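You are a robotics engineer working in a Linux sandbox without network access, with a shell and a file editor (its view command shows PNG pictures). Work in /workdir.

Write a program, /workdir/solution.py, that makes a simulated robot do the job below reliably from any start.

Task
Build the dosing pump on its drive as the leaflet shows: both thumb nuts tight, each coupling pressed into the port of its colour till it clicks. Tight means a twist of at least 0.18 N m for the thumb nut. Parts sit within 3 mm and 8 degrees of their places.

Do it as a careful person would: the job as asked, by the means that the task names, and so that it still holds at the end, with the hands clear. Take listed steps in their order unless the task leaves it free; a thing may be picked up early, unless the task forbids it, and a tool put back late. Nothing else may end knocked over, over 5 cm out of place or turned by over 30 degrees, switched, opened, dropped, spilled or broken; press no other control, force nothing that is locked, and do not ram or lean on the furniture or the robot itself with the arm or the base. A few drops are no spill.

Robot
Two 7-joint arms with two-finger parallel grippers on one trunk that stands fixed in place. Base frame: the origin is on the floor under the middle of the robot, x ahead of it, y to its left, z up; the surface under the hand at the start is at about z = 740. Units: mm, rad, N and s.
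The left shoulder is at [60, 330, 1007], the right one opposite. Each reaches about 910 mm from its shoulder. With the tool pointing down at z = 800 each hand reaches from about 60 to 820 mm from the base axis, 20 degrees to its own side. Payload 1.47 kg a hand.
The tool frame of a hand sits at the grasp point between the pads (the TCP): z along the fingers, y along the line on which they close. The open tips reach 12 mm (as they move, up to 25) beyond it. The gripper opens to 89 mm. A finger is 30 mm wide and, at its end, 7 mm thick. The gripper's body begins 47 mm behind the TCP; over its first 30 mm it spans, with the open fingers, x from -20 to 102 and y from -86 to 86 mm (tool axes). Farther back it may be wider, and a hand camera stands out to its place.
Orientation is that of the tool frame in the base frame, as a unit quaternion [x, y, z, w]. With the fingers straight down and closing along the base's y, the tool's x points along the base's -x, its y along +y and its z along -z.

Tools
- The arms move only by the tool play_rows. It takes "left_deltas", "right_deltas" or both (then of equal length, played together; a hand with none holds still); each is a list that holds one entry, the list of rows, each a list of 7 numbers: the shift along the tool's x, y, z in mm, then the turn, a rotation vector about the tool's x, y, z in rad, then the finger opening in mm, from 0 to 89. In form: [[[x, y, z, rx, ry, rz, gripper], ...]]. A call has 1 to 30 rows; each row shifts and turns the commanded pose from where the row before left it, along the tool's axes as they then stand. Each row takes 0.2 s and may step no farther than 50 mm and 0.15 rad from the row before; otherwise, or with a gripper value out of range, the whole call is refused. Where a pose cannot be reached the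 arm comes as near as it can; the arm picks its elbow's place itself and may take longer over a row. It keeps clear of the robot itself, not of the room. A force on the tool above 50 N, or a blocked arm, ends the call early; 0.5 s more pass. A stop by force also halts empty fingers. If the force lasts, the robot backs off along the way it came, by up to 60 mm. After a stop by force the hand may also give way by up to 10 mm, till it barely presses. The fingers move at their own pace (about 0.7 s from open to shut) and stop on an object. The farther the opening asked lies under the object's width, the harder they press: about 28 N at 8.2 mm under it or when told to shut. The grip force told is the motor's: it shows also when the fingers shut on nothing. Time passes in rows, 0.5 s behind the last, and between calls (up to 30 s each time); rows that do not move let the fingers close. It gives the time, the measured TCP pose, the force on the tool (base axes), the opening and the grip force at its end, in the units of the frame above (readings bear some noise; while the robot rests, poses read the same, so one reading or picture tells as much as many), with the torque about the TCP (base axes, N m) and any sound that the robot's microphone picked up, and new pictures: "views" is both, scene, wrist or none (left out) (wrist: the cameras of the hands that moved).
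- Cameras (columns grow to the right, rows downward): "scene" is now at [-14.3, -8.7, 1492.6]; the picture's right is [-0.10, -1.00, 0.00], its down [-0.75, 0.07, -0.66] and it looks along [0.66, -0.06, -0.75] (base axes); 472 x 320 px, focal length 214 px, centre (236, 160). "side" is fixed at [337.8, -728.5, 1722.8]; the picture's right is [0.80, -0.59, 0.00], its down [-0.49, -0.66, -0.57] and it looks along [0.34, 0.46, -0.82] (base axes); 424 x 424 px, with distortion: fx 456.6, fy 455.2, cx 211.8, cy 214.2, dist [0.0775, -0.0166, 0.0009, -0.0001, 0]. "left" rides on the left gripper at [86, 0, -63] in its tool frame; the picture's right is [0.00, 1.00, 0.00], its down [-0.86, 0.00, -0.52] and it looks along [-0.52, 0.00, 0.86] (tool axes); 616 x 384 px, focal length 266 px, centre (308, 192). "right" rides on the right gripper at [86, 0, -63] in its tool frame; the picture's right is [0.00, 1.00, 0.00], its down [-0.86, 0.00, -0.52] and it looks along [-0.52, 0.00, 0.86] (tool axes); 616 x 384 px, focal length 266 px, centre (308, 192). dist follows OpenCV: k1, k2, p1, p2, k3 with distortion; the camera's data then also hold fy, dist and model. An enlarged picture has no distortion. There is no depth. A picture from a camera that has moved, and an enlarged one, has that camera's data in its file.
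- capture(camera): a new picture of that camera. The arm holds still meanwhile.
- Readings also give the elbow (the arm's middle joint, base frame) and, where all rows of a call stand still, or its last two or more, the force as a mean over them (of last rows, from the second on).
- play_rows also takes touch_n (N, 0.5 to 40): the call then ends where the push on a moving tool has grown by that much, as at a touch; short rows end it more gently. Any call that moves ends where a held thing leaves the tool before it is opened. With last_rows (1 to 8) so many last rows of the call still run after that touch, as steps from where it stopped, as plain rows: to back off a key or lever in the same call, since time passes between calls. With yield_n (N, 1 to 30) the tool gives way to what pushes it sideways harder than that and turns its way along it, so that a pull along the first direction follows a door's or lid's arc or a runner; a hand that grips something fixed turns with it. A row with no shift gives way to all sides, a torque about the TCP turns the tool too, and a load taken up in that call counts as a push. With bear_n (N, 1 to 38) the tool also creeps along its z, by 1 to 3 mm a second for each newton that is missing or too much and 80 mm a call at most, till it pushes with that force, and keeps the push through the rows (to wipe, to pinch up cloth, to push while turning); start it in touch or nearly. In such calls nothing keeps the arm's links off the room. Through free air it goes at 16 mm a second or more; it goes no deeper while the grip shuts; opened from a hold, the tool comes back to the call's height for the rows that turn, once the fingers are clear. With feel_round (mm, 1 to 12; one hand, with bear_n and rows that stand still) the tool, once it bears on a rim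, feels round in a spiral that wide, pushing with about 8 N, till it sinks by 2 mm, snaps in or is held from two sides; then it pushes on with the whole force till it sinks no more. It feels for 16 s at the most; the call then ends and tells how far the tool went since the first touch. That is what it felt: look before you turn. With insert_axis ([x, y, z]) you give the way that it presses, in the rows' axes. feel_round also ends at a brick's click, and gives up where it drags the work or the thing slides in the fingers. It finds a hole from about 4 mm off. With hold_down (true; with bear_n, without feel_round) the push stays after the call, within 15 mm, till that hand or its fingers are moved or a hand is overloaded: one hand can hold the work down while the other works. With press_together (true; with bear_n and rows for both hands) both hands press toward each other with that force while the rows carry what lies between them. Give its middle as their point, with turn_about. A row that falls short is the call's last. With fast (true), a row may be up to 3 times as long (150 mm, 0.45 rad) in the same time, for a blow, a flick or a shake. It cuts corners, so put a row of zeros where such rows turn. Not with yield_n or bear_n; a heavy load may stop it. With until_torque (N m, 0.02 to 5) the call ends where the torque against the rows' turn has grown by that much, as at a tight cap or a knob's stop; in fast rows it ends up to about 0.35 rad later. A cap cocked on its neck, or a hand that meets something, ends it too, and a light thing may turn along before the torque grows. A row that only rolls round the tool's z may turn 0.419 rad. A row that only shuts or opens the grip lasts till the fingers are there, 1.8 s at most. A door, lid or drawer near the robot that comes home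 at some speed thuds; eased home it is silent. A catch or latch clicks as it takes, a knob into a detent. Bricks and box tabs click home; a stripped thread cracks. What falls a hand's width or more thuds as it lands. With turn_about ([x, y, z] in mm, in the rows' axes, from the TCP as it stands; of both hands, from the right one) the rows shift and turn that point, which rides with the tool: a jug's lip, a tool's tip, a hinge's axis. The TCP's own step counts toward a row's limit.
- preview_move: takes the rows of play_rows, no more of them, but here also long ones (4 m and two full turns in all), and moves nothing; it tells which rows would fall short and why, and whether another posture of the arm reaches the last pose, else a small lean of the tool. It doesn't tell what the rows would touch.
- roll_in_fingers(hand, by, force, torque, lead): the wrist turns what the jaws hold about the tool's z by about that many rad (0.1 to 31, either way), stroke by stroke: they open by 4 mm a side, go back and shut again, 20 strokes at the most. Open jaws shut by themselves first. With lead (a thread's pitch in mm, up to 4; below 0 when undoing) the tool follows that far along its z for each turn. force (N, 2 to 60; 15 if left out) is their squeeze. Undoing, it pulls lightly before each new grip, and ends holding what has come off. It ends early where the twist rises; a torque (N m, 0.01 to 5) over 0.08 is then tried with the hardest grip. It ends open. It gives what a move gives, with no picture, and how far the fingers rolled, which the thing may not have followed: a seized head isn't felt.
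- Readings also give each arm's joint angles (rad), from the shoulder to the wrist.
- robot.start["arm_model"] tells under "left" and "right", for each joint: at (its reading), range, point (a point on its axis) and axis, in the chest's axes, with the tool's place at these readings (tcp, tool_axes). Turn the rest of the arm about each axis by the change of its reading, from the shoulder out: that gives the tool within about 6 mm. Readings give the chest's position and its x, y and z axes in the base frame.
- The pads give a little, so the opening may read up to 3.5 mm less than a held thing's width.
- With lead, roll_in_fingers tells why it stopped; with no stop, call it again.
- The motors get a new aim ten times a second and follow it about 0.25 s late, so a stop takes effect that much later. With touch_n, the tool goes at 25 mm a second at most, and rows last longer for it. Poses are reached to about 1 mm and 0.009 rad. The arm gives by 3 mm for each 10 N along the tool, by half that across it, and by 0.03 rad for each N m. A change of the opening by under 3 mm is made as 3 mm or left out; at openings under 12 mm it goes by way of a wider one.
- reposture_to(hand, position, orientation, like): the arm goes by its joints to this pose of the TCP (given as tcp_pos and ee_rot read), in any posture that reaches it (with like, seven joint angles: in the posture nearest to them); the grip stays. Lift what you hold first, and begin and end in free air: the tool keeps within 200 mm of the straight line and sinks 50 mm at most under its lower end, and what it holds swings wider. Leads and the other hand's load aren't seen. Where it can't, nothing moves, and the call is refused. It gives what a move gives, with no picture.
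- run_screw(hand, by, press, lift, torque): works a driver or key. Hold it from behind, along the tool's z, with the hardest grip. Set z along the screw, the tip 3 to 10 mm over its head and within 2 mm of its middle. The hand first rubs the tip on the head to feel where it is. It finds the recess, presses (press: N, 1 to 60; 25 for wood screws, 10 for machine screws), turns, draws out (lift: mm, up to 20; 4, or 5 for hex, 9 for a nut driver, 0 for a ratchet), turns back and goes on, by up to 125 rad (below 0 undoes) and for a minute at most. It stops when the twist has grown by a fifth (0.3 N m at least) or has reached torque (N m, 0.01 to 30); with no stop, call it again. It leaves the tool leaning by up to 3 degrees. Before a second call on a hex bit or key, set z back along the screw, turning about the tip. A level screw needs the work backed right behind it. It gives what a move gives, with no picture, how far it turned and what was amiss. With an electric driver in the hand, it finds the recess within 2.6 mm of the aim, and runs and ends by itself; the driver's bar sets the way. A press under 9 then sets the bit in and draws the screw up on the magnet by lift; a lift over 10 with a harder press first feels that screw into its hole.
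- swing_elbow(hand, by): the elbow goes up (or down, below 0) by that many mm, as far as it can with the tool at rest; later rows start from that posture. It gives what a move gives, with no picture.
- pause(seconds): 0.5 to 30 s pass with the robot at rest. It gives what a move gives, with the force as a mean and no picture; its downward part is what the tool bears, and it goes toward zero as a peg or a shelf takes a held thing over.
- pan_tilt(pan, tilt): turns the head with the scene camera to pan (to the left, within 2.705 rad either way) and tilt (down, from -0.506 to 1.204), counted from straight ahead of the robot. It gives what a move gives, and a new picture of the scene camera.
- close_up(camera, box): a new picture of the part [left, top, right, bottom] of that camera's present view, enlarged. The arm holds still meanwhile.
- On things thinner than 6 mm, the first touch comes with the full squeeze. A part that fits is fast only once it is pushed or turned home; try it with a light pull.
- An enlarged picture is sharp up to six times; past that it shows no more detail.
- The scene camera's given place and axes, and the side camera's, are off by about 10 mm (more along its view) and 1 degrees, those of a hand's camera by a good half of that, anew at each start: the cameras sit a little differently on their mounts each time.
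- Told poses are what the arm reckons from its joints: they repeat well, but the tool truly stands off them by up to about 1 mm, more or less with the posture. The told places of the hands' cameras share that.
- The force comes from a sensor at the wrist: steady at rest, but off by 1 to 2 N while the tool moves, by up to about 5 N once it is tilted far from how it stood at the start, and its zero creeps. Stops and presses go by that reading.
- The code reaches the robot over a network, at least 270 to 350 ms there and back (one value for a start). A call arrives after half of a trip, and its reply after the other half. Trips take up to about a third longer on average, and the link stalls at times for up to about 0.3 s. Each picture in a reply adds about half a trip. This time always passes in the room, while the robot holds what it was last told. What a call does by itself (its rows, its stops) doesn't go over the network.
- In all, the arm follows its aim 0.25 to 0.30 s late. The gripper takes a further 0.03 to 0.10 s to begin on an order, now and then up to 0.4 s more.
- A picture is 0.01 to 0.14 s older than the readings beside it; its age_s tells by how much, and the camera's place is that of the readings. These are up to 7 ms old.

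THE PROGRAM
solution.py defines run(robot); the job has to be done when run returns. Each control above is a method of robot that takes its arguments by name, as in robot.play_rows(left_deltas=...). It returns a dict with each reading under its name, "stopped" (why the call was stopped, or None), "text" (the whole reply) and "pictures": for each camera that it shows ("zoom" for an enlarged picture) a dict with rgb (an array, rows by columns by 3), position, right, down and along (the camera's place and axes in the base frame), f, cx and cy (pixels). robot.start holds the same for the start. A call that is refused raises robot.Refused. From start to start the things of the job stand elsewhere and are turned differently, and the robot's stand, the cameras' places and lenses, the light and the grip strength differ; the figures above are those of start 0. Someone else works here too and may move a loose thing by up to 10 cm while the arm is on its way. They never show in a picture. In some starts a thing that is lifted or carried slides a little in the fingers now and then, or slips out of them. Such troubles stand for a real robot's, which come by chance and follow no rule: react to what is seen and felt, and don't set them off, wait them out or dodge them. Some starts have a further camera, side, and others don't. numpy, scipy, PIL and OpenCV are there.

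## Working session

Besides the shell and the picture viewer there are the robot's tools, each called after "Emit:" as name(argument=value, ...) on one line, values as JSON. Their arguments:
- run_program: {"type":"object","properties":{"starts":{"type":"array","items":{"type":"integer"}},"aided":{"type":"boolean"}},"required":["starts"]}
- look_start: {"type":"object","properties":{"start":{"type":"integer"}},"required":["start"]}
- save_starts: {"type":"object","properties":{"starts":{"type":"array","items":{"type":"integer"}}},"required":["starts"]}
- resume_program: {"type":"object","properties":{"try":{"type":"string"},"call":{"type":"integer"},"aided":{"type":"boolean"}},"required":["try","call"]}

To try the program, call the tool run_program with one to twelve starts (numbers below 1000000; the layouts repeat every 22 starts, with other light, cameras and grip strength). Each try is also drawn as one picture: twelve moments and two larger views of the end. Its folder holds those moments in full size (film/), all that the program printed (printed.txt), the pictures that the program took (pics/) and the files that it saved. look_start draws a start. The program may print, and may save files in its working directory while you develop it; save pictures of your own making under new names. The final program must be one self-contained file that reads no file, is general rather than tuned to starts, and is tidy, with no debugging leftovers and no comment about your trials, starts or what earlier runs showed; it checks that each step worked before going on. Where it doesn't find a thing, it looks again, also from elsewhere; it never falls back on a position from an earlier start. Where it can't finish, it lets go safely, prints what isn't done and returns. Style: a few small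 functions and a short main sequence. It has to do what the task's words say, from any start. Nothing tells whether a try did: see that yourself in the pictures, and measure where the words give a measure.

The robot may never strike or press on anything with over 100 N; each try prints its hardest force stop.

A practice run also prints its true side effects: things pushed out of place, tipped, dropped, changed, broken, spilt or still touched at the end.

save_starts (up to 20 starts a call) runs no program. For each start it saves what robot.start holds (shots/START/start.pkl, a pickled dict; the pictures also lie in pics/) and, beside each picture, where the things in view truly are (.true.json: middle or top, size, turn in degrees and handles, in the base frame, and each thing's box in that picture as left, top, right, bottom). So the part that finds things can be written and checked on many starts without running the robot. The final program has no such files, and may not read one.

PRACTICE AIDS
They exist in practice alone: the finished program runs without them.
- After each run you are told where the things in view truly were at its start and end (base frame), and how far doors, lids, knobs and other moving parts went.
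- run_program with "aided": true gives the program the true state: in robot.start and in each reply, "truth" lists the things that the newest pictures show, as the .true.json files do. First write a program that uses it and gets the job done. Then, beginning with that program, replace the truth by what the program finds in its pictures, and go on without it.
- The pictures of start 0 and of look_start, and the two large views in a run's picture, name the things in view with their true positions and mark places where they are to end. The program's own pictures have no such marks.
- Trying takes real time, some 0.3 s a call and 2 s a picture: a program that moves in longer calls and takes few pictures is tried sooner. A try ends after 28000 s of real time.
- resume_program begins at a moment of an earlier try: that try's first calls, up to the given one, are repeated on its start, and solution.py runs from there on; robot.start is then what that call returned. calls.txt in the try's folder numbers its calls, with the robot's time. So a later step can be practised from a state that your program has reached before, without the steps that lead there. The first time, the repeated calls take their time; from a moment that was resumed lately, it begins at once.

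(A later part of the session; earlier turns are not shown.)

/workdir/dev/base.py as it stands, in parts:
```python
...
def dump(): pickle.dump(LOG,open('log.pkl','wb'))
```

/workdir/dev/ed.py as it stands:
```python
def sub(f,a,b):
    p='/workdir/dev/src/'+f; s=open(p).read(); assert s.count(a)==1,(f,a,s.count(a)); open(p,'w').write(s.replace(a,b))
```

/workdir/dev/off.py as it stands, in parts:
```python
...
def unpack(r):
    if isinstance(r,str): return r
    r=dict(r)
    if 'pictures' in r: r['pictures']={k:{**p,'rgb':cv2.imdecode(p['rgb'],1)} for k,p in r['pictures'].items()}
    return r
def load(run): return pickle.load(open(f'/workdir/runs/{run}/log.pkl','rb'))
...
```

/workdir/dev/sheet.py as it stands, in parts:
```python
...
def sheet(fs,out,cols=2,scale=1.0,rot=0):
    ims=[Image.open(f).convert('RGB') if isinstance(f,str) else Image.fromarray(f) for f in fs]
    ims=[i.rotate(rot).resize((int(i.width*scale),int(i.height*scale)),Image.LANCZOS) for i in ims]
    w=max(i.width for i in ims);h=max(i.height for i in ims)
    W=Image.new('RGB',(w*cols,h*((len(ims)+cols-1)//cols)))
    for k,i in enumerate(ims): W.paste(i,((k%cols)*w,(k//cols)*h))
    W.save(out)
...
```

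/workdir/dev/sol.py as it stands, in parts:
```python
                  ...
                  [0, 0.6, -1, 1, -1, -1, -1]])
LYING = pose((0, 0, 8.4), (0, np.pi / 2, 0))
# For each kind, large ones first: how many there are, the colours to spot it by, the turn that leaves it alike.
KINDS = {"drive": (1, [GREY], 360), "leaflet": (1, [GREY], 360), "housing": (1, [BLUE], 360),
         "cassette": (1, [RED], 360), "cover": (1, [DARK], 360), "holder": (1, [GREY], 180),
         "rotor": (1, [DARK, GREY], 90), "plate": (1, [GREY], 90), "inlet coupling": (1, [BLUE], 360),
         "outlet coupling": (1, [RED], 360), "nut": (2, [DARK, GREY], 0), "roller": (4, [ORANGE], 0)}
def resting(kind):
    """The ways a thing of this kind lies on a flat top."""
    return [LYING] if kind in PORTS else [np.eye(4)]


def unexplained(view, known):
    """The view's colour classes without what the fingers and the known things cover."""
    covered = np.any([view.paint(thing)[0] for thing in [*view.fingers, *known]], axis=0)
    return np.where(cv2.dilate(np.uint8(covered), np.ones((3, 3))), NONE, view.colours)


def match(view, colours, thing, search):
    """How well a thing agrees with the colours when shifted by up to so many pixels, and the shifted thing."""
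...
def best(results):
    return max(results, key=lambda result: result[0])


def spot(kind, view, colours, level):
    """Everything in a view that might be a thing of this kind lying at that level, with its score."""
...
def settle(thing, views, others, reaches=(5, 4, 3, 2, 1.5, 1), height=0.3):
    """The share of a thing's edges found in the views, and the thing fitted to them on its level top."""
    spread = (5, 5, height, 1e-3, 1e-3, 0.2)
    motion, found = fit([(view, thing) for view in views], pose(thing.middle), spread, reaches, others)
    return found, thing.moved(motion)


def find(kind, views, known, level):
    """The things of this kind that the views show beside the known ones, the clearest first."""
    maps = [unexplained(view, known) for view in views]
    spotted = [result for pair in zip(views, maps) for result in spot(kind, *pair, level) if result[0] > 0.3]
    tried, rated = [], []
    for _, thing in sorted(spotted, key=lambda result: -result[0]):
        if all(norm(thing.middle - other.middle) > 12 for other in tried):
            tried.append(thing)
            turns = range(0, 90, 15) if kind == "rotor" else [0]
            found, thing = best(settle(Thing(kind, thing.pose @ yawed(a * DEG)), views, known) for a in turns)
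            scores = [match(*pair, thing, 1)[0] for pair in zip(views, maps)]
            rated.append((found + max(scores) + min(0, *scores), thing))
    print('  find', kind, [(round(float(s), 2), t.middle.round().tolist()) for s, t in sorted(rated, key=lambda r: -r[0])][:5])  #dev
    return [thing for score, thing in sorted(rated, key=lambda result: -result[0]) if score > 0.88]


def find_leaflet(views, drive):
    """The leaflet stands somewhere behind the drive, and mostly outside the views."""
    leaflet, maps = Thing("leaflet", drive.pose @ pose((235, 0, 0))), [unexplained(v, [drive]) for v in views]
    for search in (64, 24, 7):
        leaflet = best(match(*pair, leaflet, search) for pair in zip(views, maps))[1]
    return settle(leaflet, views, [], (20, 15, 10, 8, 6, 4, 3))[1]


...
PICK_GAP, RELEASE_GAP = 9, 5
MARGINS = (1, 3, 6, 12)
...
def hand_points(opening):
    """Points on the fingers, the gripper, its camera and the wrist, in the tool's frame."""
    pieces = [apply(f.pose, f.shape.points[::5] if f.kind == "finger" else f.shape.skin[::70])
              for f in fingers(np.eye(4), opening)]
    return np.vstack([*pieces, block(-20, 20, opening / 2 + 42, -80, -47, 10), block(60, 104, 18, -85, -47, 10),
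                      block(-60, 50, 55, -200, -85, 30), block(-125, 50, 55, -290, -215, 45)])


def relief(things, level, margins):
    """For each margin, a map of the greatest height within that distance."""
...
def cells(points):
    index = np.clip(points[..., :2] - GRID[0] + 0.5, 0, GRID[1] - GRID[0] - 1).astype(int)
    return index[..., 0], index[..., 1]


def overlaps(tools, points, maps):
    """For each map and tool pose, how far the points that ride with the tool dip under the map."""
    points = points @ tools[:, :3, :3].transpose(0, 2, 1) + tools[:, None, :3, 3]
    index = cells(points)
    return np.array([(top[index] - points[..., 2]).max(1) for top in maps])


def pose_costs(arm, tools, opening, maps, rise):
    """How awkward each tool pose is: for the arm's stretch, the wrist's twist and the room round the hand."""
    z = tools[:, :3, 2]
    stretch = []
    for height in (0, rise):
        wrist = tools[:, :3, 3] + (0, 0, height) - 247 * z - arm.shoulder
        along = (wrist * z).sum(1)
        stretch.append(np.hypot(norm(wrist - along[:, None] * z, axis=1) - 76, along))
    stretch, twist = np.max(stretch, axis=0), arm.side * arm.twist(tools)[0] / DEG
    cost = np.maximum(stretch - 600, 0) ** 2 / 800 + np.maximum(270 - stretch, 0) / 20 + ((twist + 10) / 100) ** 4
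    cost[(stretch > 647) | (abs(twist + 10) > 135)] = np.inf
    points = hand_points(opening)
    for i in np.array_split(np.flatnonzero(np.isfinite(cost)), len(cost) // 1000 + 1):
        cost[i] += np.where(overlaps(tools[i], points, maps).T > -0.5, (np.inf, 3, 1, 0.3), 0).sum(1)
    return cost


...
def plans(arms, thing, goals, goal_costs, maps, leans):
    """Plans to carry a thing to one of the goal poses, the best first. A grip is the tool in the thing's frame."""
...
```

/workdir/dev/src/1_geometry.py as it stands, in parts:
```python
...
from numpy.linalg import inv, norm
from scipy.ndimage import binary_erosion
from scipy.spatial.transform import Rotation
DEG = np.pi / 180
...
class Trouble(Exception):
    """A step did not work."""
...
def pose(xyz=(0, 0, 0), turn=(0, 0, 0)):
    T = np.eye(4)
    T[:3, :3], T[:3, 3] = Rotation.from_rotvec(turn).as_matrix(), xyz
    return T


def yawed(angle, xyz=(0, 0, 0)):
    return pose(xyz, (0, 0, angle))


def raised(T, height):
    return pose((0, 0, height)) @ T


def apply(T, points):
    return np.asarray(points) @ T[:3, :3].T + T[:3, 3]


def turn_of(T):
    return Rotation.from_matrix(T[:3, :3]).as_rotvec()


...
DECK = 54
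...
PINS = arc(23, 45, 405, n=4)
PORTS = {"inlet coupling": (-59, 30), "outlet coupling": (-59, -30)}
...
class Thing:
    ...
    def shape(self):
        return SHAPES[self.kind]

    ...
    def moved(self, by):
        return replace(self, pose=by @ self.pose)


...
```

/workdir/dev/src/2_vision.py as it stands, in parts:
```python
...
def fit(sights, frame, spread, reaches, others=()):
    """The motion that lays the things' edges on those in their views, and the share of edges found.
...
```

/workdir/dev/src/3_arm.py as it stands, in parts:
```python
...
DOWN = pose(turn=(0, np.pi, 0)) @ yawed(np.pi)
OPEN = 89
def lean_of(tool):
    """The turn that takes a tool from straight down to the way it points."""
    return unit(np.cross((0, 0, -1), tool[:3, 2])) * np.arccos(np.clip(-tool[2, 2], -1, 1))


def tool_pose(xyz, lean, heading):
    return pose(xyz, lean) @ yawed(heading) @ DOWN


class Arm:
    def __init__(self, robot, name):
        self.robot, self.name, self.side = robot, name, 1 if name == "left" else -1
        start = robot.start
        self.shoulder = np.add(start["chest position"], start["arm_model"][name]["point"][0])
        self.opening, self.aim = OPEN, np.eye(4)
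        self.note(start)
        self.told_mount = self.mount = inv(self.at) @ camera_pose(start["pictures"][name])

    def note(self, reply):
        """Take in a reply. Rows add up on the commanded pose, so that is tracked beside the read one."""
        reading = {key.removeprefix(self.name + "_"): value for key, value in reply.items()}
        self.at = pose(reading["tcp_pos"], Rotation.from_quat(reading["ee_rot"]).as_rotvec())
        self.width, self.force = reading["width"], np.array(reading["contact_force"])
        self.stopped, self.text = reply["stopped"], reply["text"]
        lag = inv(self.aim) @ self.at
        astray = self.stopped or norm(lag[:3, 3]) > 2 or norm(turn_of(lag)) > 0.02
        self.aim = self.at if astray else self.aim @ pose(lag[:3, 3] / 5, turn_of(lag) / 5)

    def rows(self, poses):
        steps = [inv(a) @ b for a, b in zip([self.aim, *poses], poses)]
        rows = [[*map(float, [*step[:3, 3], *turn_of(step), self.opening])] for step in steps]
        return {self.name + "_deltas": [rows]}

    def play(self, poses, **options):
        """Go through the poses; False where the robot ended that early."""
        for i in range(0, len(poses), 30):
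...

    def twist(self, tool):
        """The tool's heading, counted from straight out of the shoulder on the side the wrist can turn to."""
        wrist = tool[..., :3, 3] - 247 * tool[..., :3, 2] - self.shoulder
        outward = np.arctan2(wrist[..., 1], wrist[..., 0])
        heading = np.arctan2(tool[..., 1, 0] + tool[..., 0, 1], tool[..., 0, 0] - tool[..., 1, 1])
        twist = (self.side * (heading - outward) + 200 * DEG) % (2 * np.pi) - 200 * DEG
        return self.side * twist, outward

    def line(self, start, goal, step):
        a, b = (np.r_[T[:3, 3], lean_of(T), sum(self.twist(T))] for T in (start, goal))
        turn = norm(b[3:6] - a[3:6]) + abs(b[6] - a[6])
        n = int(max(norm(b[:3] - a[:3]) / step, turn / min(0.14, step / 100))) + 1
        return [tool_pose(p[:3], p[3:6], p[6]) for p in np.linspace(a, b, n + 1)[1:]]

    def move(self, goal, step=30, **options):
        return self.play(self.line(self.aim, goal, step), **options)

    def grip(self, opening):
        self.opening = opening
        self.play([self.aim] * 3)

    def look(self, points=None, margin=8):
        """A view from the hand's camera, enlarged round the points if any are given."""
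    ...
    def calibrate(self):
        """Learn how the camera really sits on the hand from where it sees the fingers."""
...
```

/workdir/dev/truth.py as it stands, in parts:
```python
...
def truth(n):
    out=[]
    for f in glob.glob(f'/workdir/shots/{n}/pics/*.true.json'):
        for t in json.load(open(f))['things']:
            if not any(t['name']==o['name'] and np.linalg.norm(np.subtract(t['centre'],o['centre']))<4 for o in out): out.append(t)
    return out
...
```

View /workdir/start0/pics/000_scene.png

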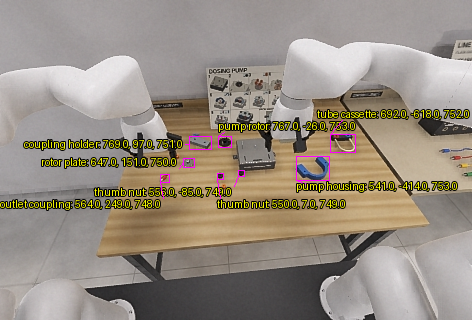

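```bash
cd /workdir; ls pics start0/pics shots/0 shots/0/pics runs/012_start10; cat dev/t_find.py dev/t_calib.py dev/truth.py dev/sheet.py; cat runs/012_start10/calls.txt | head -40; ls *.pkl dev/*.pkl
```

```text
pics:

runs/012_start10:
calls.txt
film.png
log.pkl
printed.txt
solution.py

shots/0:
pics
start.pkl

shots/0/pics:
000_left.json
000_left.png
000_left.true.json
000_right.json
000_right.png
000_right.true.json
000_scene.json
000_scene.png
000_scene.true.json
000_side.json
000_side.png
000_side.true.json

start0/pics:
000_left.json
000_left.png
000_right.json
000_right.png
000_scene.json
000_scene.png
000_side.json
000_side.png
import sys; sys.path.insert(0,'dev')
from off import *
from sol import *
import time
S=pickle.load(open('dev/surveys.pkl','rb'))
NAME={'pump rotor':'rotor','pump roller':'roller','rotor plate':'plate','pump housing':'housing','tube cassette':'cassette','pump cover':'cover','thumb nut':'nut','coupling holder':'holder'}
W={}
for run in list(S)[int(sys.argv[1])::2]:
    t=time.time(); views=S[run]; known=[]; T=truth(int(run.split('start')[1])); line=''
    for kind,(n,_,_) in KINDS.items():
        if kind=='leaflet':
            known.append(find_leaflet(views,known[0])); p=known[-1].pose; line+=f' leaf {p[:2,3].round()} {turn_of(p)[2]/DEG:.0f}'; continue
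        r=find(kind,views,known,740)
        if kind=='drive':
            d,f=settle(r[0][2],views,[],(3,2,1.5,1,1),5); line+=f' {d.pose[:3,3].round(1)} {turn_of(d.pose)[2]/DEG:.1f}'
        line+=f' {kind[:4]}'
        for j,(s,f,th) in enumerate(r[:n+1]):
            e=min([norm(th.middle[:2]-x['centre'][:2]) for x in T if NAME.get(x['name'],x['name'])==kind]+[99])
            line+=f' {s:.2f}/{f:.2f}'+(f'/{e:.0f}' if 1.5<e<99 and j<n else '') if j<n else f' ({s:.2f}/{f:.2f})'
        known+=[x[2] for x in r[:n]]
    print(run,'%.0fs'%(time.time()-t),line,flush=True)
    W[run]=[(k.kind,k.pose) for k in known]
pickle.dump(W,open(f'dev/worlds{sys.argv[1]}.pkl','wb'))
import sys; sys.path.insert(0,'dev')
from off import *
import sol,time
from sol import *
RUNS=[r.split('/')[-1] for r in sorted(glob.glob('runs/012_*'))]
def survey(run,verbose=False):
    R=Replay(run); arms=[Arm(R,n) for n in ('left','right')]; views=[]
    def above(arm,x,y,z): return pose((x,y,z))@yawed(-np.pi/2)@DOWN@inv(arm.mount)
    arms[1].move(tool_pose((330,-540,1020),(0,0,0),0),45)
    for arm,spots in zip(arms,([(560,240),(790,260),(770,0),(540,0)],[(560,-470),(790,-490),(770,-240),(540,-240)])):
        for i,(x,y) in enumerate(spots):
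            R.play_rows(); arm.note(R.last)
            if i==0:
                f=arm.calibrate()
                if verbose: print(run,arm.name,'%.2f'%f,arm.told_mount[:3,3],arm.mount[:3,3],turn_of(inv(arm.told_mount)@arm.mount)/DEG)
            views.append(arm.look())
        if arm is arms[0]: R.play_rows()
    return arms,views
if __name__=='__main__':
    out={}
    for run in RUNS:
        t=time.time(); arms,views=survey(run,True)
        for v in views: v.smoothed={}
        out[run]=views
    pickle.dump(out,open('dev/surveys.pkl','wb'))
import json,glob,numpy as np
def truth(n):
    out=[]
    for f in glob.glob(f'/workdir/shots/{n}/pics/*.true.json'):
        for t in json.load(open(f))['things']:
            if not any(t['name']==o['name'] and np.linalg.norm(np.subtract(t['centre'],o['centre']))<4 for o in out): out.append(t)
    return out
if __name__=='__main__':
    for n in range(24):
        T=truth(n)
        print(n,' | '.join(f"{t['name'].split()[-1][:3] if 'coupling'!=t['name'].split()[-1] else t['name'][:3]} {t['centre'][0]:.0f},{t['centre'][1]:.0f}"+(f",{t['yaw']:.0f}" if t['name'].split()[-1] not in('roller','nut') else '') for t in sorted(T,key=lambda t:t['name'])))
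import sys,glob
from PIL import Image
def sheet(fs,out,cols=2,scale=1.0,rot=0):
    ims=[Image.open(f).convert('RGB') if isinstance(f,str) else Image.fromarray(f) for f in fs]
    ims=[i.rotate(rot).resize((int(i.width*scale),int(i.height*scale)),Image.LANCZOS) for i in ims]
    w=max(i.width for i in ims);h=max(i.height for i in ims)
    W=Image.new('RGB',(w*cols,h*((len(ims)+cols-1)//cols)))
    for k,i in enumerate(ims): W.paste(i,((k%cols)*w,(k//cols)*h))
    W.save(out)
if __name__=='__main__':
    sheet(sys.argv[5:],sys.argv[1],int(sys.argv[2]),float(sys.argv[3]),int(sys.argv[4]))
1 5.3 s play_rows
2 11.6 s play_rows
3 13.7 s play_rows
4 14.0 s close_up
5 16.1 s play_rows
6 16.5 s close_up
7 18.5 s play_rows
8 18.8 s close_up
9 20.3 s capture
10 22.6 s play_rows
11 23.0 s capture
12 25.3 s play_rows
13 25.7 s capture
14 28.1 s play_rows
15 28.3 s capture
16 32.8 s play_rows
17 34.7 s play_rows
18 36.7 s play_rows
19 37.0 s close_up
20 39.1 s play_rows
21 39.4 s close_up
22 41.6 s play_rows
23 41.9 s close_up
24 43.5 s capture
25 46.4 s play_rows
26 46.7 s capture
27 49.8 s play_rows
28 50.1 s capture
29 53.1 s play_rows
30 53.5 s capture
dev/drive0.pkl
dev/finger.pkl
dev/worlds0.pkl
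dev/worlds1.pklls: cannot access '*.pkl': No such file or directory
```

```bash
cd /workdir; export OMP_NUM_THREADS=1; cat > /tmp/a.py <<'E'
import sys; sys.path.insert(0,'dev')
from off import *
L=load('012_start21')
ims=[unpack(r)['pictures'][k['camera']]['rgb'] for n,k,r in L if n=='capture']
sheet([ims[i] for i in (0,1,3,2,7,6,4,5)],'/tmp/s.png',2,1)
for n,k,r in L[:4]:
    print(n, str(k)[:200]); print(r['text'][:1500] if 'text' in r else r.keys())
E
python3 /tmp/a.py; cat shots/0/pics/000_scene.true.json | head -c 2500
```

```text
start {}
t: 0.0
left_tcp_pos: [454.0, 88.5, 1028.8]
left_ee_rot: [0.0, 1.0, 0.0, 0.0]
left_contact_force: [0.0, 0.0, 0.0]
left_ft_torque: [0.0, 0.0, 0.0]
left_width: 88.9
left_grip_force: 0.0
left_joint angles: [0.501, -0.056, 0.047, 1.927, 0.002, 1.272, -2.594]
left_elbow: [90.0, 310.9, 1302.0]
right_tcp_pos: [327.5, -214.3, 1129.5]
right_ee_rot: [-0.001, 1.0, 0.0, 0.0]
right_contact_force: [0.0, 0.0, 0.0]
right_ft_torque: [0.0, 0.0, 0.0]
right_width: 88.9
right_grip_force: 0.0
right_joint angles: [1.108, -0.691, -0.428, 2.098, -0.269, 1.684, -2.403]
right_elbow: [12.9, -474.0, 1263.1]
chest position: [-0.0, 0.1, 1007.0]
chest axes: [[1.0, 0.0004, 0.0], [-0.0004, 1.0, 0.0], [0.0, 0.0, 1.0]]
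head pan, tilt: [-0.347, 0.904]
play_rows {'right_deltas': [[[-0.08037372397404852, -14.16105863459353, 4.76086956521749, -1.661594225031841e-17, -8.307969048151344e-21, 0.1366779414314408, 89.0], [-2.0091079881397604, -14.018042897633592, 4.
t: 5.4
left_tcp_pos: [454.0, 88.5, 1028.7]
left_ee_rot: [0.0, 1.0, 0.0, 0.0]
left_contact_force: [-0.5, 0.3, 0.1]
left_ft_torque: [-0.04, -0.08, 0.0]
left_width: 88.9
left_grip_force: 0.1
left_joint angles: [0.501, -0.056, 0.047, 1.927, 0.002, 1.271, -2.594]
left_elbow: [90.0, 310.9, 1302.0]
right_tcp_pos: [329.6, -540.3, 1018.7]
right_ee_rot: [1.0, -0.001, -0.002, 0.0]
right_contact_force: [0.2, -0.1, -0.5]
right_ft_torque: [0.02, 0.03, 0.0]
right_width: 88.9
right_grip_force: 0.0
right_joint angles: [-0.003, -0.55, -0.532, 2.323, -0.279, 1.318, -0.394]
right_elbow: [-54.1, -356.0, 1281.0]
right joints allow a turn about the tool's z of: [3.84, -3.665]
chest position: [-0.0, 0.1, 1007.0]
chest axes: [[1.0, 0.0, -0.0001], [0.0, 1.0, 0.0], [0.0001, 0.0, 1.0]]
head pan, tilt: [-0.347, 0.904]
play_rows {'left_deltas': [[[-2.3857533325004283, 5.666412074421814, 0.3021433882408928, 0.0011606152515016444, -0.02012304212747218, -0.11636534190050742, 89.0], [-3.020999868046772, 5.351845600517166, 0.35020
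t: 11.6
left_tcp_pos: [518.3, 241.6, 1020.3]
left_ee_rot: [0.963, 0.0, 0.268, -0.002]
left_contact_force: [0.0, 0.0, -0.1]
left_ft_torque: [-0.03, -0.02, 0.04]
left_width: 88.9
left_grip_force: 0.1
left_joint angles: [-0.016, -0.387, 0.227, 2.473, -0.063, 0.515, 0.267]
left_elbow: [-2.9, 316.9, 1298.3]
right_tcp_pos: [329.5, -540.1, 1018.6]
right_ee_rot: [1.0, 0.001, -0.002, 0.001]
right_contact_force: [0.1, 0.0, -0.2]
right_ft_torque: [-0.01, 0.02, 0.0]
right_width: 88.9
right_grip_force: 0.1
right_joint angles: [-0.003, -0.55, -0.531, 2.323, -0.281, 1.318, -0.396]
right_elbow: [-55.0, -356.1, 1280.0]
left joints allow a turn about the tool's z of: [4.014, -3.665]
chest position: [-0.0, 0.1, 1007.0]
chest axes: [[1.0, 0.0, 0.0], [0.0, 1.0, 0.0], [0.0, 0.0, 1.0]]
head pan, tilt: [-0.347, 0.904]
play_rows {'left_deltas': [[[1.1368683772161603e-13, -2.842170943040401e-14, 0.0, -3.682054955829789e-20, 1.793166461323302e-17, -4.473827769388102e-20, 18.0], [1.1368683772161603e-13, -2.842170943040401e-14, 0
t: 13.7
left_tcp_pos: [518.3, 241.5, 1020.5]
left_ee_rot: [0.963, 0.0, 0.269, -0.002]
left_contact_force: [-0.1, 0.3, 0.0]
left_mean force: [0.04, 0.07, 0.06]
left_ft_torque: [-0.06, -0.02, 0.02]
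left_width: 17.9
left_grip_force: 0.1
left_joint angles: [-0.014, -0.387, 0.227, 2.473, -0.065, 0.515, 0.265]
left_elbow: [-2.9, 316.9, 1298.3]
right_tcp_pos: [329.4, -540.1, 1018.7]
right_ee_rot: [1.0, 0.001, -0.002, 0.001]
right_contact_force: [0.1, 0.0, 0.0]
right_mean force: [0.08, 0.08, -0.07]
right_ft_torque: [-0.01, 0.02, 0.0]
right_width: 88.9
right_grip_force: 0.0
right_joint angles: [-0.003, -0.55, -0.531, 2.323, -0.281, 1.318, -0.396]
right_elbow: [-55.0, -356.1, 1280.0]
left joints allow a turn about the tool's z of: [4.014, -3.665]
chest position: [-0.0, 0.1, 1007.0]
chest axes: [[1.0, 0.0, 0.0], [0.0, 1.0, 0.0], [0.0, 0.0, 1.0]]
head pan, tilt: [-0.347, 0.904]
{"time_s": 0.0, "things": [{"name": "pump rotor", "centre": [767.0, -26.0, 753.0], "size": [64.0, 64.0, 26.0], "yaw": 16.0, "tilt": 0, "foot_top_z": [740.0, 766.0], "box": [218, 136, 231, 147]}, {"name": "pump roller", "centre": [493.0, -6.0, 748.0], "size": [18.0, 18.0, 16.0], "yaw": -146.0, "tilt": 0, "foot_top_z": [740.0, 756.0]}, {"name": "pump roller", "centre": [762.0, 278.0, 748.0], "size": [18.0, 18.0, 16.0], "yaw": 8.0, "tilt": 0, "foot_top_z": [740.0, 756.0]}, {"name": "pump roller", "centre": [684.0, 204.0, 748.0], "size": [18.0, 18.0, 16.0], "yaw": -94.0, "tilt": 0, "foot_top_z": [740.0, 756.0]}, {"name": "rotor plate", "centre": [647.0, 151.0, 750.0], "size": [43.0, 43.0, 20.0], "yaw": -177.0, "tilt": 0, "foot_top_z": [740.0, 760.0], "box": [183, 158, 194, 167]}, {"name": "pump housing", "centre": [541.0, -414.0, 753.0], "size": [140.0, 96.0, 27.0], "yaw": 110.0, "tilt": 0, "foot_top_z": [740.0, 767.0], "box": [296, 156, 329, 180]}, {"name": "tube cassette", "centre": [692.0, -618.0, 752.0], "size": [100.0, 116.0, 24.0], "yaw": 88.0, "tilt": 0, "foot_top_z": [740.0, 764.0], "box": [330, 134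, 355, 152]}, {"name": "pump cover", "centre": [785.0, -371.0, 750.0], "size": [140.0, 96.0, 20.0], "yaw": -88.0, "tilt": 0, "foot_top_z": [740.0, 760.0]}, {"name": "thumb nut", "centre": [556.0, -85.0, 749.0], "size": [26.0, 26.0, 17.0], "yaw": 77.0, "tilt": 0, "foot_top_z": [740.0, 757.0], "box": [238, 170, 244, 176]}, {"name": "thumb nut", "centre": [550.0, 7.0, 749.0], "size": [26.0, 26.0, 17.0], "yaw": -37.0, "tilt": 0, "foot_top_z": [740.0, 757.0], "box": [217, 173, 223, 179]}, {"name": "inlet coupling", "centre": [824.0, 126.0, 748.0], "size": [17.0, 17.0, 47.0], "yaw": -76.0, "tilt": 90, "foot_top_z": [740.0, 757.0]}, {"name": "outlet coupling", "centre": [564.0, 249.0, 748.0], "size": [17.0, 17.0, 47.0], "yaw": -39.0, "tilt": 90, "foot_top_z": [740.0, 757.0], "box": [160, 174, 169, 182]}, {"name": "coupling holder", "centre": [769.0, 97.0, 751.0], "size": [100.0, 40.0, 22.0], "yaw": -120.0, "tilt": 0, "foot_top_z": [740.0, 762.0], "box": [189, 136, 211, 149]}]}
```

View /tmp/s.png

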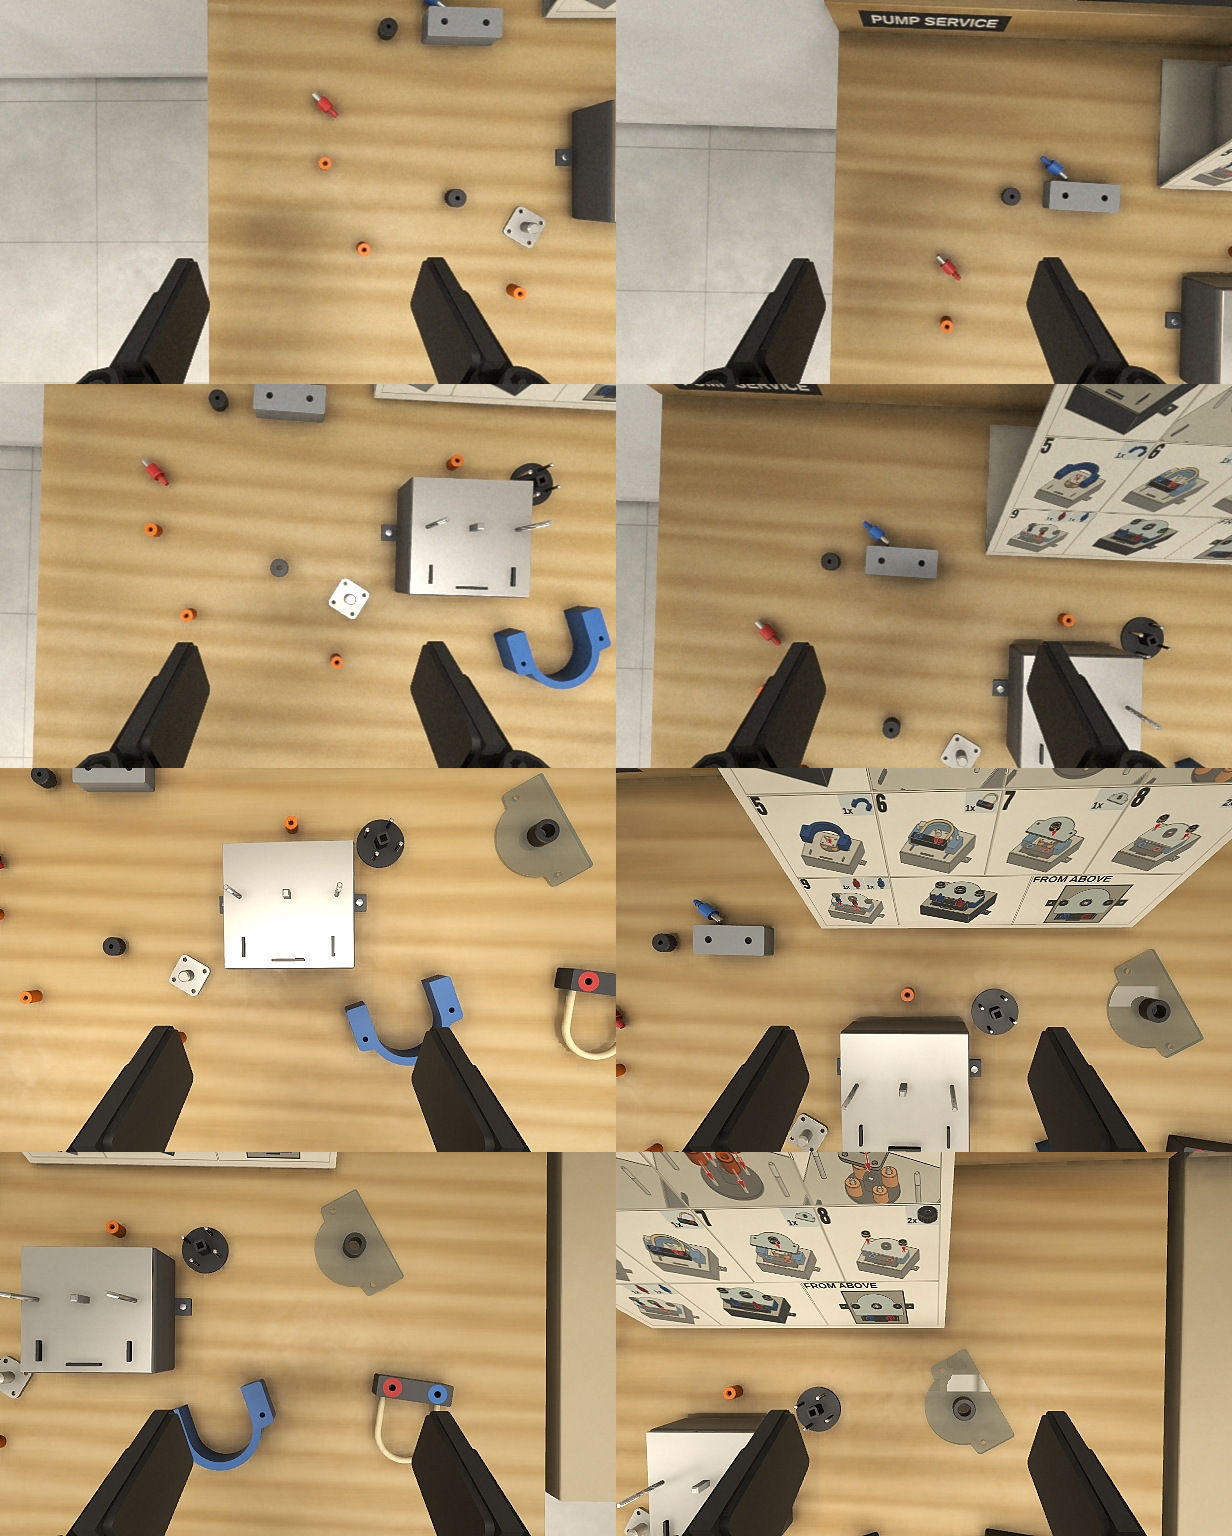

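```bash
cd /workdir; python3 - <<'E'
import sys; sys.path.insert(0,'dev')
from truth import truth
import collections
print(collections.Counter(round(t['foot_top_z'][0]) for n in range(40) for t in truth(n)))
import pickle
for n in range(0,40,4):
    s=pickle.load(open(f'shots/{n}/start.pkl','rb')); print(n,s['left_tcp_pos'],s['right_tcp_pos'],s['chest position'])
print(s.keys())
E
cd dev; python3 - <<'E'
from ed import sub
sub('4_find.py','''def find(kind, views, known, level):
    """The things of this kind that the views show beside the known ones, the clearest first."""
    maps = [unexplained(view, known) for view in views]
    spotted = [result for pair in zip(views, maps) for result in spot(kind, *pair, level) if result[0] > 0.3]
    tried, rated = [], []
    for _, thing in sorted(spotted, key=lambda result: -result[0]):
        if all(norm(thing.middle - other.middle) > 12 for other in tried):
            tried.append(thing)
            turns = range(0, 90, 15) if kind == "rotor" else [0]
            found, thing = best(settle(Thing(kind, thing.pose @ yawed(a * DEG)), views, known) for a in turns)
            scores = [match(*pair, thing, 1)[0] for pair in zip(views, maps)]
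            rated.append((found + max(scores) + min(0, *scores), thing))
''','''def rate(thing, views, maps, known):
    """How well a thing, once fitted, agrees with the views in its edges and colours, and the fitted thing."""
    found, thing = settle(thing, views, known)
    scores = [match(*pair, thing, 1)[0] for pair in zip(views, maps)]
    return found + max(scores) + min(0, *scores), thing


def find(kind, views, known, level):
    """The things of this kind that the views show beside the known ones, the clearest first."""
    maps = [unexplained(view, known) for view in views]
    spotted = [result for pair in zip(views, maps) for result in spot(kind, *pair, level) if result[0] > 0.3]
    tried, rated = [], []
    for _, thing in sorted(spotted, key=lambda result: -result[0]):
        if all(norm(thing.middle - other.middle) > 12 for other in tried):
            tried.append(thing)
            turns = range(0, 90, 15) if kind == "rotor" else [0]
            rated.append(best(rate(Thing(kind, thing.pose @ yawed(a * DEG)), views, maps, known) for a in turns))
''')
sub('4_find.py','if score > 0.88]','if score > SURE]')
sub('4_find.py','LYING = pose','SURE = 0.88\nLYING = pose')
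E
cat > src/6_job.py <<'E'


# ---------------------------------------------------------------- the bench

TABLE = 740
LEANS = (0, -10, 10, -15, 15, -25, 20, 25, 30, 40)
LOOKOUTS = {"left": [(560, 240), (790, 260), (770, 0), (540, 0)],
            "right": [(560, -470), (790, -490), (770, -240), (540, -240)]}


def levelled(motion, about):
    """A small motion without its tilt; the given point goes where it went."""
    return yawed(turn_of(motion)[2], apply(motion, about)) @ pose(-about)


class Bench:
    """The two arms and what is known of the things in front of them."""

    def __init__(self, robot):
        self.arms = [Arm(robot, name) for name in LOOKOUTS]
        self.things, self.busy = [], set(self.arms)

    def first(self, kind):
        return next(thing for thing in self.things if thing.kind == kind)

    def others(self, thing):
        return [other for other in self.things if other is not thing]

    def built(self):
        return [thing for thing in self.things if thing.fixed]

    def route(self, arm, goal):
        """A low way to the goal that keeps the hand and its load over everything."""
        top = relief(self.others(arm.load), TABLE + 25, [12])
        points = hand_points(arm.opening)
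        if arm.load:
            points = np.vstack([points, apply(inv(arm.at) @ arm.load.pose, arm.load.shape.points[::5])])
        routes = []
        for back in (0, 70, 140):
            stops = [arm.aim, pose((-back, 0, 0)) @ arm.aim, pose((-back, 0, 0)) @ goal, goal]
            path = np.array([T for a, b in zip(stops, stops[1:]) for T in arm.line(a, b, 20)])
            need = maximum_filter1d(np.maximum(overlaps(path, points, top)[0] + 10, 0), 3)
            path[:, 2, 3] += np.minimum(np.maximum.accumulate(need), np.maximum.accumulate(need[::-1])[::-1])
            routes.append((-need.max() - back / 2 - 20 * max(0, arm.stretch(path).max() - 645), path))
        stops = [arm.aim, *best(routes)[1], goal]
        return [T for a, b in zip(stops, stops[1:]) for T in arm.line(a, b, 45)]

    def go(self, arm, goal):
        if not arm.play(self.route(arm, goal)) or norm(arm.at[:3, 3] - goal[:3, 3]) > 5:
            raise Trouble(f"the {arm.name} arm did not arrive ({arm.stopped})")

    def park(self, arms):
        for arm in self.busy & set(arms):
            self.go(arm, tool_pose((330, 540 * arm.side, 1020), (0, 0, 0), 0))
            self.busy.remove(arm)

    def travel(self, arm, goal):
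        self.park(set(self.arms) - {arm})
        self.busy.add(arm)
        self.go(arm, goal)

    def look_down(self, arm, x, y, z=TABLE + 380):
        self.travel(arm, pose((x, y, z)) @ yawed(-np.pi / 2) @ DOWN @ inv(arm.mount))

    def survey(self):
        views = []
        for arm in self.arms:
            for i, place in enumerate(LOOKOUTS[arm.name]):
                self.look_down(arm, *place)
                if i == 0:
                    arm.calibrate()
                views.append(arm.look())
        for kind, (count, _, _) in KINDS.items():
            if kind == "leaflet":
                self.things.append(find_leaflet(views, self.first("drive")))
            else:
                self.things += find(kind, views, self.things, TABLE)[:count]
        drive = self.first("drive")
        drive.fixed = True
        self.things.append(Thing("shaft", drive.pose @ pose((0, 0, DECK)), True))
        for v in views: NOTE('survey', v, self.things)  #dev


# ---------------------------------------------------------------- handling a part

@dataclass
class Seat:
    """Where a part goes on another thing, and how far above that it begins to slide on."""
    kind: str
    base: str
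    at: tuple
    depth: float

    def goals(self, bench):
        alike = KINDS[self.kind][2] if self.kind not in PORTS else 0
        return [bench.first(self.base).pose @ yawed(a * DEG, self.at) for a in range(0, 360, alike or 15)]


def choose(bench, seat):
    """The loose part to take for a seat and the plan for it, which may be to lay it down nearer first."""
    options = []
    for thing in bench.things:
        if thing.kind == seat.kind and not thing.fixed:
            maps = relief(bench.others(thing), TABLE, MARGINS)
            goals = [raised(goal, {"nut": 14.5}.get(seat.kind, 8 if seat.kind in PORTS else 0)) for goal in seat.goals(bench)]
            direct = plans(bench.arms, thing, goals, 0, maps, (0,) if seat.kind == "nut" else LEANS)
            options += [(-plan.cost, thing, plan, True) for plan in direct[:1]]
            if not direct or direct[0].cost > 8:
                top = relief(bench.others(thing), TABLE, [int(norm(np.ptp(thing.shape.box, axis=0)[:2]) / 2) + 30])[0]
                spots = [(x, bench.first("drive").pose[1, 3] + y, TABLE) for x in (480, 440, 400) for y in (0, 60, -60, 120, -120)]
                spots = [p for p in spots if top[cells(np.array(p))] <= TABLE][:3]
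                turns = np.arange(0, 360, 30) * DEG
                goals = [yawed(a, p) @ resting(thing.kind)[0] for p in spots for a in turns]
                relay = plans(bench.arms, thing, goals, np.tile(1 - np.cos(turns), len(spots)), maps, LEANS)
                options += [(-plan.cost - 8, thing, plan, False) for plan in relay[:1]]
    if not options:
        raise Trouble(f"found no way to take the {seat.kind}")
    return best(options)[1:]


def measure_load(bench, arm, views):
    """Fit the held part where it sits between the pads."""
    load = arm.load
    frame = arm.at @ pose((0, 0, 12))
    motion, found = fit([(view, load) for view in views], frame, (3, 0.7, 2, 0.02, 0.08, 0.08),
                        (3, 2, 1.5, 1, 0.7, 0.5, 0.4, 0.3, 0.3), bench.others(load))
    arm.hold(load, motion @ load.pose)
    LOG('  load', found, (inv(frame) @ motion @ frame)[:3, 3], turn_of(inv(frame) @ motion @ frame) / DEG)  #dev
    return found


def take(bench, thing, plan):
    arm = plan.arm
    arm.opening = plan.width + PICK_GAP
    bench.travel(arm, raised(thing.pose @ plan.grip, 45))
    view, others = arm.look(), bench.others(thing)
    score, seen = rate(thing, [view], [unexplained(view, others)], others)
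    LOG('  seen', score, seen.middle, seen.middle - thing.middle)  #dev
    NOTE('hover', view, [seen] + others)  #dev
    if score < SURE:
        raise Trouble(f"the {thing.kind} is not where it was")
    thing.pose = seen.pose
    tool = thing.pose @ plan.grip
    arm.move(raised(tool, 32), 10)
    if not arm.move(tool, 4, touch_n=3):
        raise Trouble(f"the hand met something on its way down to the {thing.kind}")
    arm.grip(max(plan.width - 9, 0))
    LOG('  grip', arm.width, plan.width, arm.force)  #dev
    if not -4 < arm.width - plan.width < 2:
        raise Trouble(f"the {thing.kind} is not in the fingers")
    arm.hold(thing, arm.at @ inv(plan.grip))
    if not arm.move(raised(arm.aim, 35), 10):
        raise Trouble(f"lost the {thing.kind}")
    view = arm.look(apply(thing.pose, thing.shape.box), 25)
    measure_load(bench, arm, [view])
    NOTE('lifted', view, bench.things)  #dev


def lower(arm, depth, force):
    """Go down under guard; how much of the way is left."""
    goal = raised(arm.aim, -depth)
    arm.move(goal, 1.5, touch_n=force)
    LOG('  lower', depth, arm.at[2, 3] - goal[2, 3], arm.force, arm.stopped)  #dev
    return arm.at[2, 3] - goal[2, 3]


def let_go(arm):
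    arm.load = None
    arm.grip(arm.width + RELEASE_GAP + 1)
    arm.move(raised(arm.aim, 30), 4, touch_n=4)
    LOG('  left', arm.force, arm.stopped)  #dev


def lay_down(bench, arm, goal):
    bench.travel(arm, raised(goal, 12) @ inv(arm.load.pose) @ arm.at)
    lower(arm, 15, 2)
    arm.load.pose = goal
    let_go(arm)


def measure_seat(bench, arm, seat, views):
    """Fit what is built so far, then the part that carries the seat."""
    place, base = seat.goals(bench)[0][:3, 3], bench.first(seat.base)
    motion, found = fit([(view, thing) for view in views for thing in bench.built()], pose(place),
                        (2, 2, 1, 0.01, 0.01, 0.02), (3, 2, 1.5, 1, 0.7, 0.5, 0.4, 0.3, 0.3), bench.things)
    LOG('  seat', found, apply(motion, place) - place, turn_of(motion) / DEG)  #dev
    for v in views: NOTE('seat', v, [t.moved(motion) if t.fixed else t for t in bench.things])  #dev
    for thing in bench.built():
        thing.pose = levelled(motion, place) @ thing.pose


def align(bench, arm, seat, goal):
    """Bring the held part just over its seat."""
    load = arm.load
    index = np.argmin([norm(turn_of(inv(g) @ goal)) for g in seat.goals(bench)])

    def over(gap):
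        return raised(seat.goals(bench)[index], seat.depth + gap) @ inv(load.pose) @ arm.at

    bench.travel(arm, over(10))
    for n in range(4):
        views = [arm.look(np.vstack([apply(load.pose, load.shape.box), apply(raised(load.pose, -seat.depth - 5), load.shape.box)]), 30)]
        if n == 0:
            views.append(arm.look())
        measure_load(bench, arm, views)
        measure_seat(bench, arm, seat, views)
        target = over(3)
        miss = norm(load.pose[:2, 3] - seat.goals(bench)[index][:2, 3])
        LOG('  miss', miss, turn_of(target @ inv(arm.at)) / DEG)  #dev
        if n and miss < 0.4:
            break
        arm.move(target, 3, touch_n=3)
    return seat.goals(bench)[index]


def install(bench, seat):
    while True:
        thing, plan, direct = choose(bench, seat)
        LOG(seat.kind, thing.middle, plan.arm.name, 'cost', plan.cost, 'lean', norm(lean_of(thing.pose @ plan.grip)) / DEG, 'direct' if direct else 'relay')  #dev
        take(bench, thing, plan)
        if direct:
            break
        lay_down(bench, plan.arm, plan.goal)
    arm = plan.arm
    goal = align(bench, arm, seat, plan.goal)
    left = lower(arm, thing.pose[2, 3] - goal[2, 3] + 3, 4) - 3
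    if left > 2:
        arm.move(raised(arm.aim, 1), 3)
        arm.play([arm.aim] * 3, bear_n=10, feel_round=4)
        LOG('  feel', arm.text.split('\n')[0], thing.pose[:3, 3] - goal[:3, 3], arm.force)  #dev
        left = lower(arm, thing.pose[2, 3] - goal[2, 3] + 3, 4) - 3
    if left > 2:
        raise Trouble(f"the {seat.kind} does not go on")
    LOG('  seated', thing.pose[:3, 3] - goal[:3, 3])  #dev
    thing.pose, thing.fixed = goal, True
    let_go(arm)
    view = arm.look(apply(raised(thing.pose, 0), thing.shape.box), 60)
    NOTE('after', view, bench.things)  #dev


STEPS = [Seat("rotor", "shaft", (0, 0, 0), 18.3),
         *(Seat("roller", "rotor", (*pin, 3.3), 22.7) for pin in PINS),
         Seat("plate", "rotor", (0, 0, 20), 6),
         Seat("housing", "drive", (0, 0, DECK), 47.5),
         Seat("cassette", "drive", (0, 0, DECK), 27),
         Seat("cover", "drive", (0, 0, DECK + 26.8), 20.7)]


def run(robot):
    bench = Bench(robot)
    bench.survey()
    for seat in STEPS:
        install(bench, seat)
        MARK(bench, STEPS.index(seat))  #dev
    bench.park(bench.arms)
E
python3 - <<'E'
from ed import sub
sub('1_geometry.py','import binary_erosion','import binary_erosion, maximum_filter1d')
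sub('3_arm.py' if 'class Arm' in open('src/3_arm.py').read() else '2_vision.py','self.opening, self.aim = OPEN, np.eye(4)','self.opening, self.aim, self.load, self.held = OPEN, np.eye(4), None, None')
sub('3_arm.py','''turn_of(lag) / 5)

''','''turn_of(lag) / 5)
        if self.load:
            self.load.pose = self.at @ self.held

    def hold(self, thing, where):
        """From now on the thing, which is there at present, rides with the tool."""
        self.load, self.held, thing.pose = thing, inv(self.at) @ where, where

''')
sub('3_arm.py','''    def twist(self, tool):''','''    def stretch(self, tools):
        """How far each tool pose takes the wrist from the shoulder."""
        z = tools[:, :3, 2]
        wrist = tools[:, :3, 3] - 247 * z - self.shoulder
        along = (wrist * z).sum(1)
        return np.hypot(norm(wrist - along[:, None] * z, axis=1) - 76, along)

    def twist(self, tool):''')
sub('5_plan.py','''    z = tools[:, :3, 2]
    stretch = []
    for height in (0, rise):
        wrist = tools[:, :3, 3] + (0, 0, height) - 247 * z - arm.shoulder
        along = (wrist * z).sum(1)
        stretch.append(np.hypot(norm(wrist - along[:, None] * z, axis=1) - 76, along))
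    stretch, twist = np.max(stretch, axis=0), arm.side * arm.twist(tools)[0] / DEG
''','''    stretch = np.maximum(arm.stretch(tools), arm.stretch(raised(tools, rise)))
    twist = arm.side * arm.twist(tools)[0] / DEG
''')
E
cat > tail.py <<'E'


# ---------------------------------------------------------------- dev recorder
import pickle as _pickle, time as _time, traceback as _tb
np.set_printoptions(precision=2, suppress=True, linewidth=170)
class _Rec:
    def __init__(s, robot):
        s._r, s.Refused, s.start, s.log, s.notes, s.marks = robot, robot.Refused, robot.start, [], [], []
        s.log.append(('start', {}, s.pack(robot.start)))
    @staticmethod
    def pack(r):
        r = dict(r)
        if 'pictures' in r:
            r['pictures'] = {k: {**p, 'rgb': cv2.imencode('.png', p['rgb'])[1]} for k, p in r['pictures'].items()}
        return r
    def __getattr__(s, name):
        def call(**kw):
            try:
                r = getattr(s._r, name)(**kw)
            except s.Refused as e:
                s.log.append((name, kw, str(e))); raise
            s.log.append((name, kw, s.pack(r)))
            for p in r.get('pictures', {}).values(): _IDS[id(p['rgb'])] = len(s.log) - 1
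            s.last = r
            return r
        return call
_run, _IDS, _LINES = run, {}, []
REC = None
def LOG(*a):
    _LINES.append(' '.join(['[%d]' % (len(REC.log) - 1)] + ['%.2f' % x if isinstance(x, (float, np.floating)) else str(x) for x in a]))
def NOTE(tag, view, things):
    REC.notes.append(dict(tag=tag, call=_IDS.get(id(view.rgb)), pose=view.pose, tool=view.tool, fingers=[(f.kind, f.pose) for f in view.fingers], things=[(t.kind, t.pose.copy(), t.fixed) for t in things]))
def MARK(bench, step):
    REC.marks.append(dict(call=len(REC.log) - 1, step=step, things=[(t.kind, t.pose.copy(), t.fixed) for t in bench.things], arms=[{k: v for k, v in vars(a).items() if k not in ('robot', 'load')} for a in bench.arms], busy=[a.name for a in bench.busy]))
def run(robot):
    global REC
    REC = _Rec(robot); t = _time.process_time()
    try:
        _run(REC)
    except Exception:
        LOG(_tb.format_exc()); print(_tb.format_exc()[-300:])
    finally:
        _pickle.dump(REC.log, open('log.pkl', 'wb'))
        _pickle.dump((REC.notes, REC.marks), open('notes.pkl', 'wb'))
        open('dev.txt', 'w').write('\n'.join(_LINES) + '\n')
        print('calls', len(REC.log), 'cpu %.0f' % (_time.process_time() - t))
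E
sed -i "s/^    print('  find'/    LOG('  find'/" src/4_find.py
cat > build.sh <<'E'
#!/bin/bash
# build.sh [extra files...] : dev build;  build.sh final : tidy build
cd /workdir/dev
if [ "$1" = final ]; then cat src/[0-9]*.py | grep -v '#dev$' > ../solution.py
else cat src/[0-9]*.py "$@" tail.py > ../solution.py; fi
(cat src/[0-9]*.py; printf '\ndef LOG(*a): print(*["%%.2f" %% x if isinstance(x, (float, np.floating)) else x for x in a])\ndef NOTE(*a): pass\ndef MARK(*a): pass\n') > sol.py
python3 -m py_compile ../solution.py && wc -l ../solution.py
E
./build.sh; grep -n "class Arm" src/*.py
```

```text
Counter({740: 529, 737: 4})
0 [424.2, 184.5, 1025.5] [419.3, -196.1, 1046.0] [-0.0, -0.0, 1007.0]
4 [413.9, 300.1, 1062.6] [452.0, -99.2, 1027.9] [-0.0, 0.1, 1007.0]
8 [379.9, 93.9, 1068.6] [340.5, -193.3, 1131.0] [-0.0, 0.1, 1007.1]
12 [442.4, 136.1, 1030.4] [440.4, -224.4, 1102.0] [-0.2, 0.0, 1007.1]
16 [319.7, 635.0, 1031.1] [431.2, -169.1, 1077.0] [-0.1, 0.0, 1006.9]
20 [416.7, 201.0, 1042.2] [429.4, -171.9, 1061.7] [0.1, 0.1, 1007.0]
24 [431.3, 168.1, 1051.5] [398.1, -235.8, 1055.9] [-0.0, 0.0, 1007.1]
28 [370.1, 278.1, 1106.8] [462.6, -12.2, 1090.7] [0.1, 0.2, 1007.1]
32 [395.4, 240.0, 1070.6] [513.7, -90.4, 1021.9] [-0.1, -0.1, 1006.9]
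36 [361.6, 149.6, 1087.3] [373.0, -120.4, 1115.5] [-0.1, 0.0, 1007.0]
dict_keys(['stopped', 'text', 't', 'left_tcp_pos', 'left_ee_rot', 'left_contact_force', 'left_ft_torque', 'left_width', 'left_grip_force', 'left_joint angles', 'left_elbow', 'right_tcp_pos', 'right_ee_rot', 'right_contact_force', 'right_ft_torque', 'right_width', 'right_grip_force', 'right_joint angles', 'right_elbow', 'chest position', 'chest axes', 'head pan, tilt', 'pictures', 'arm_model'])
1013 ../solution.py
src/3_arm.py:18:class Arm:
```

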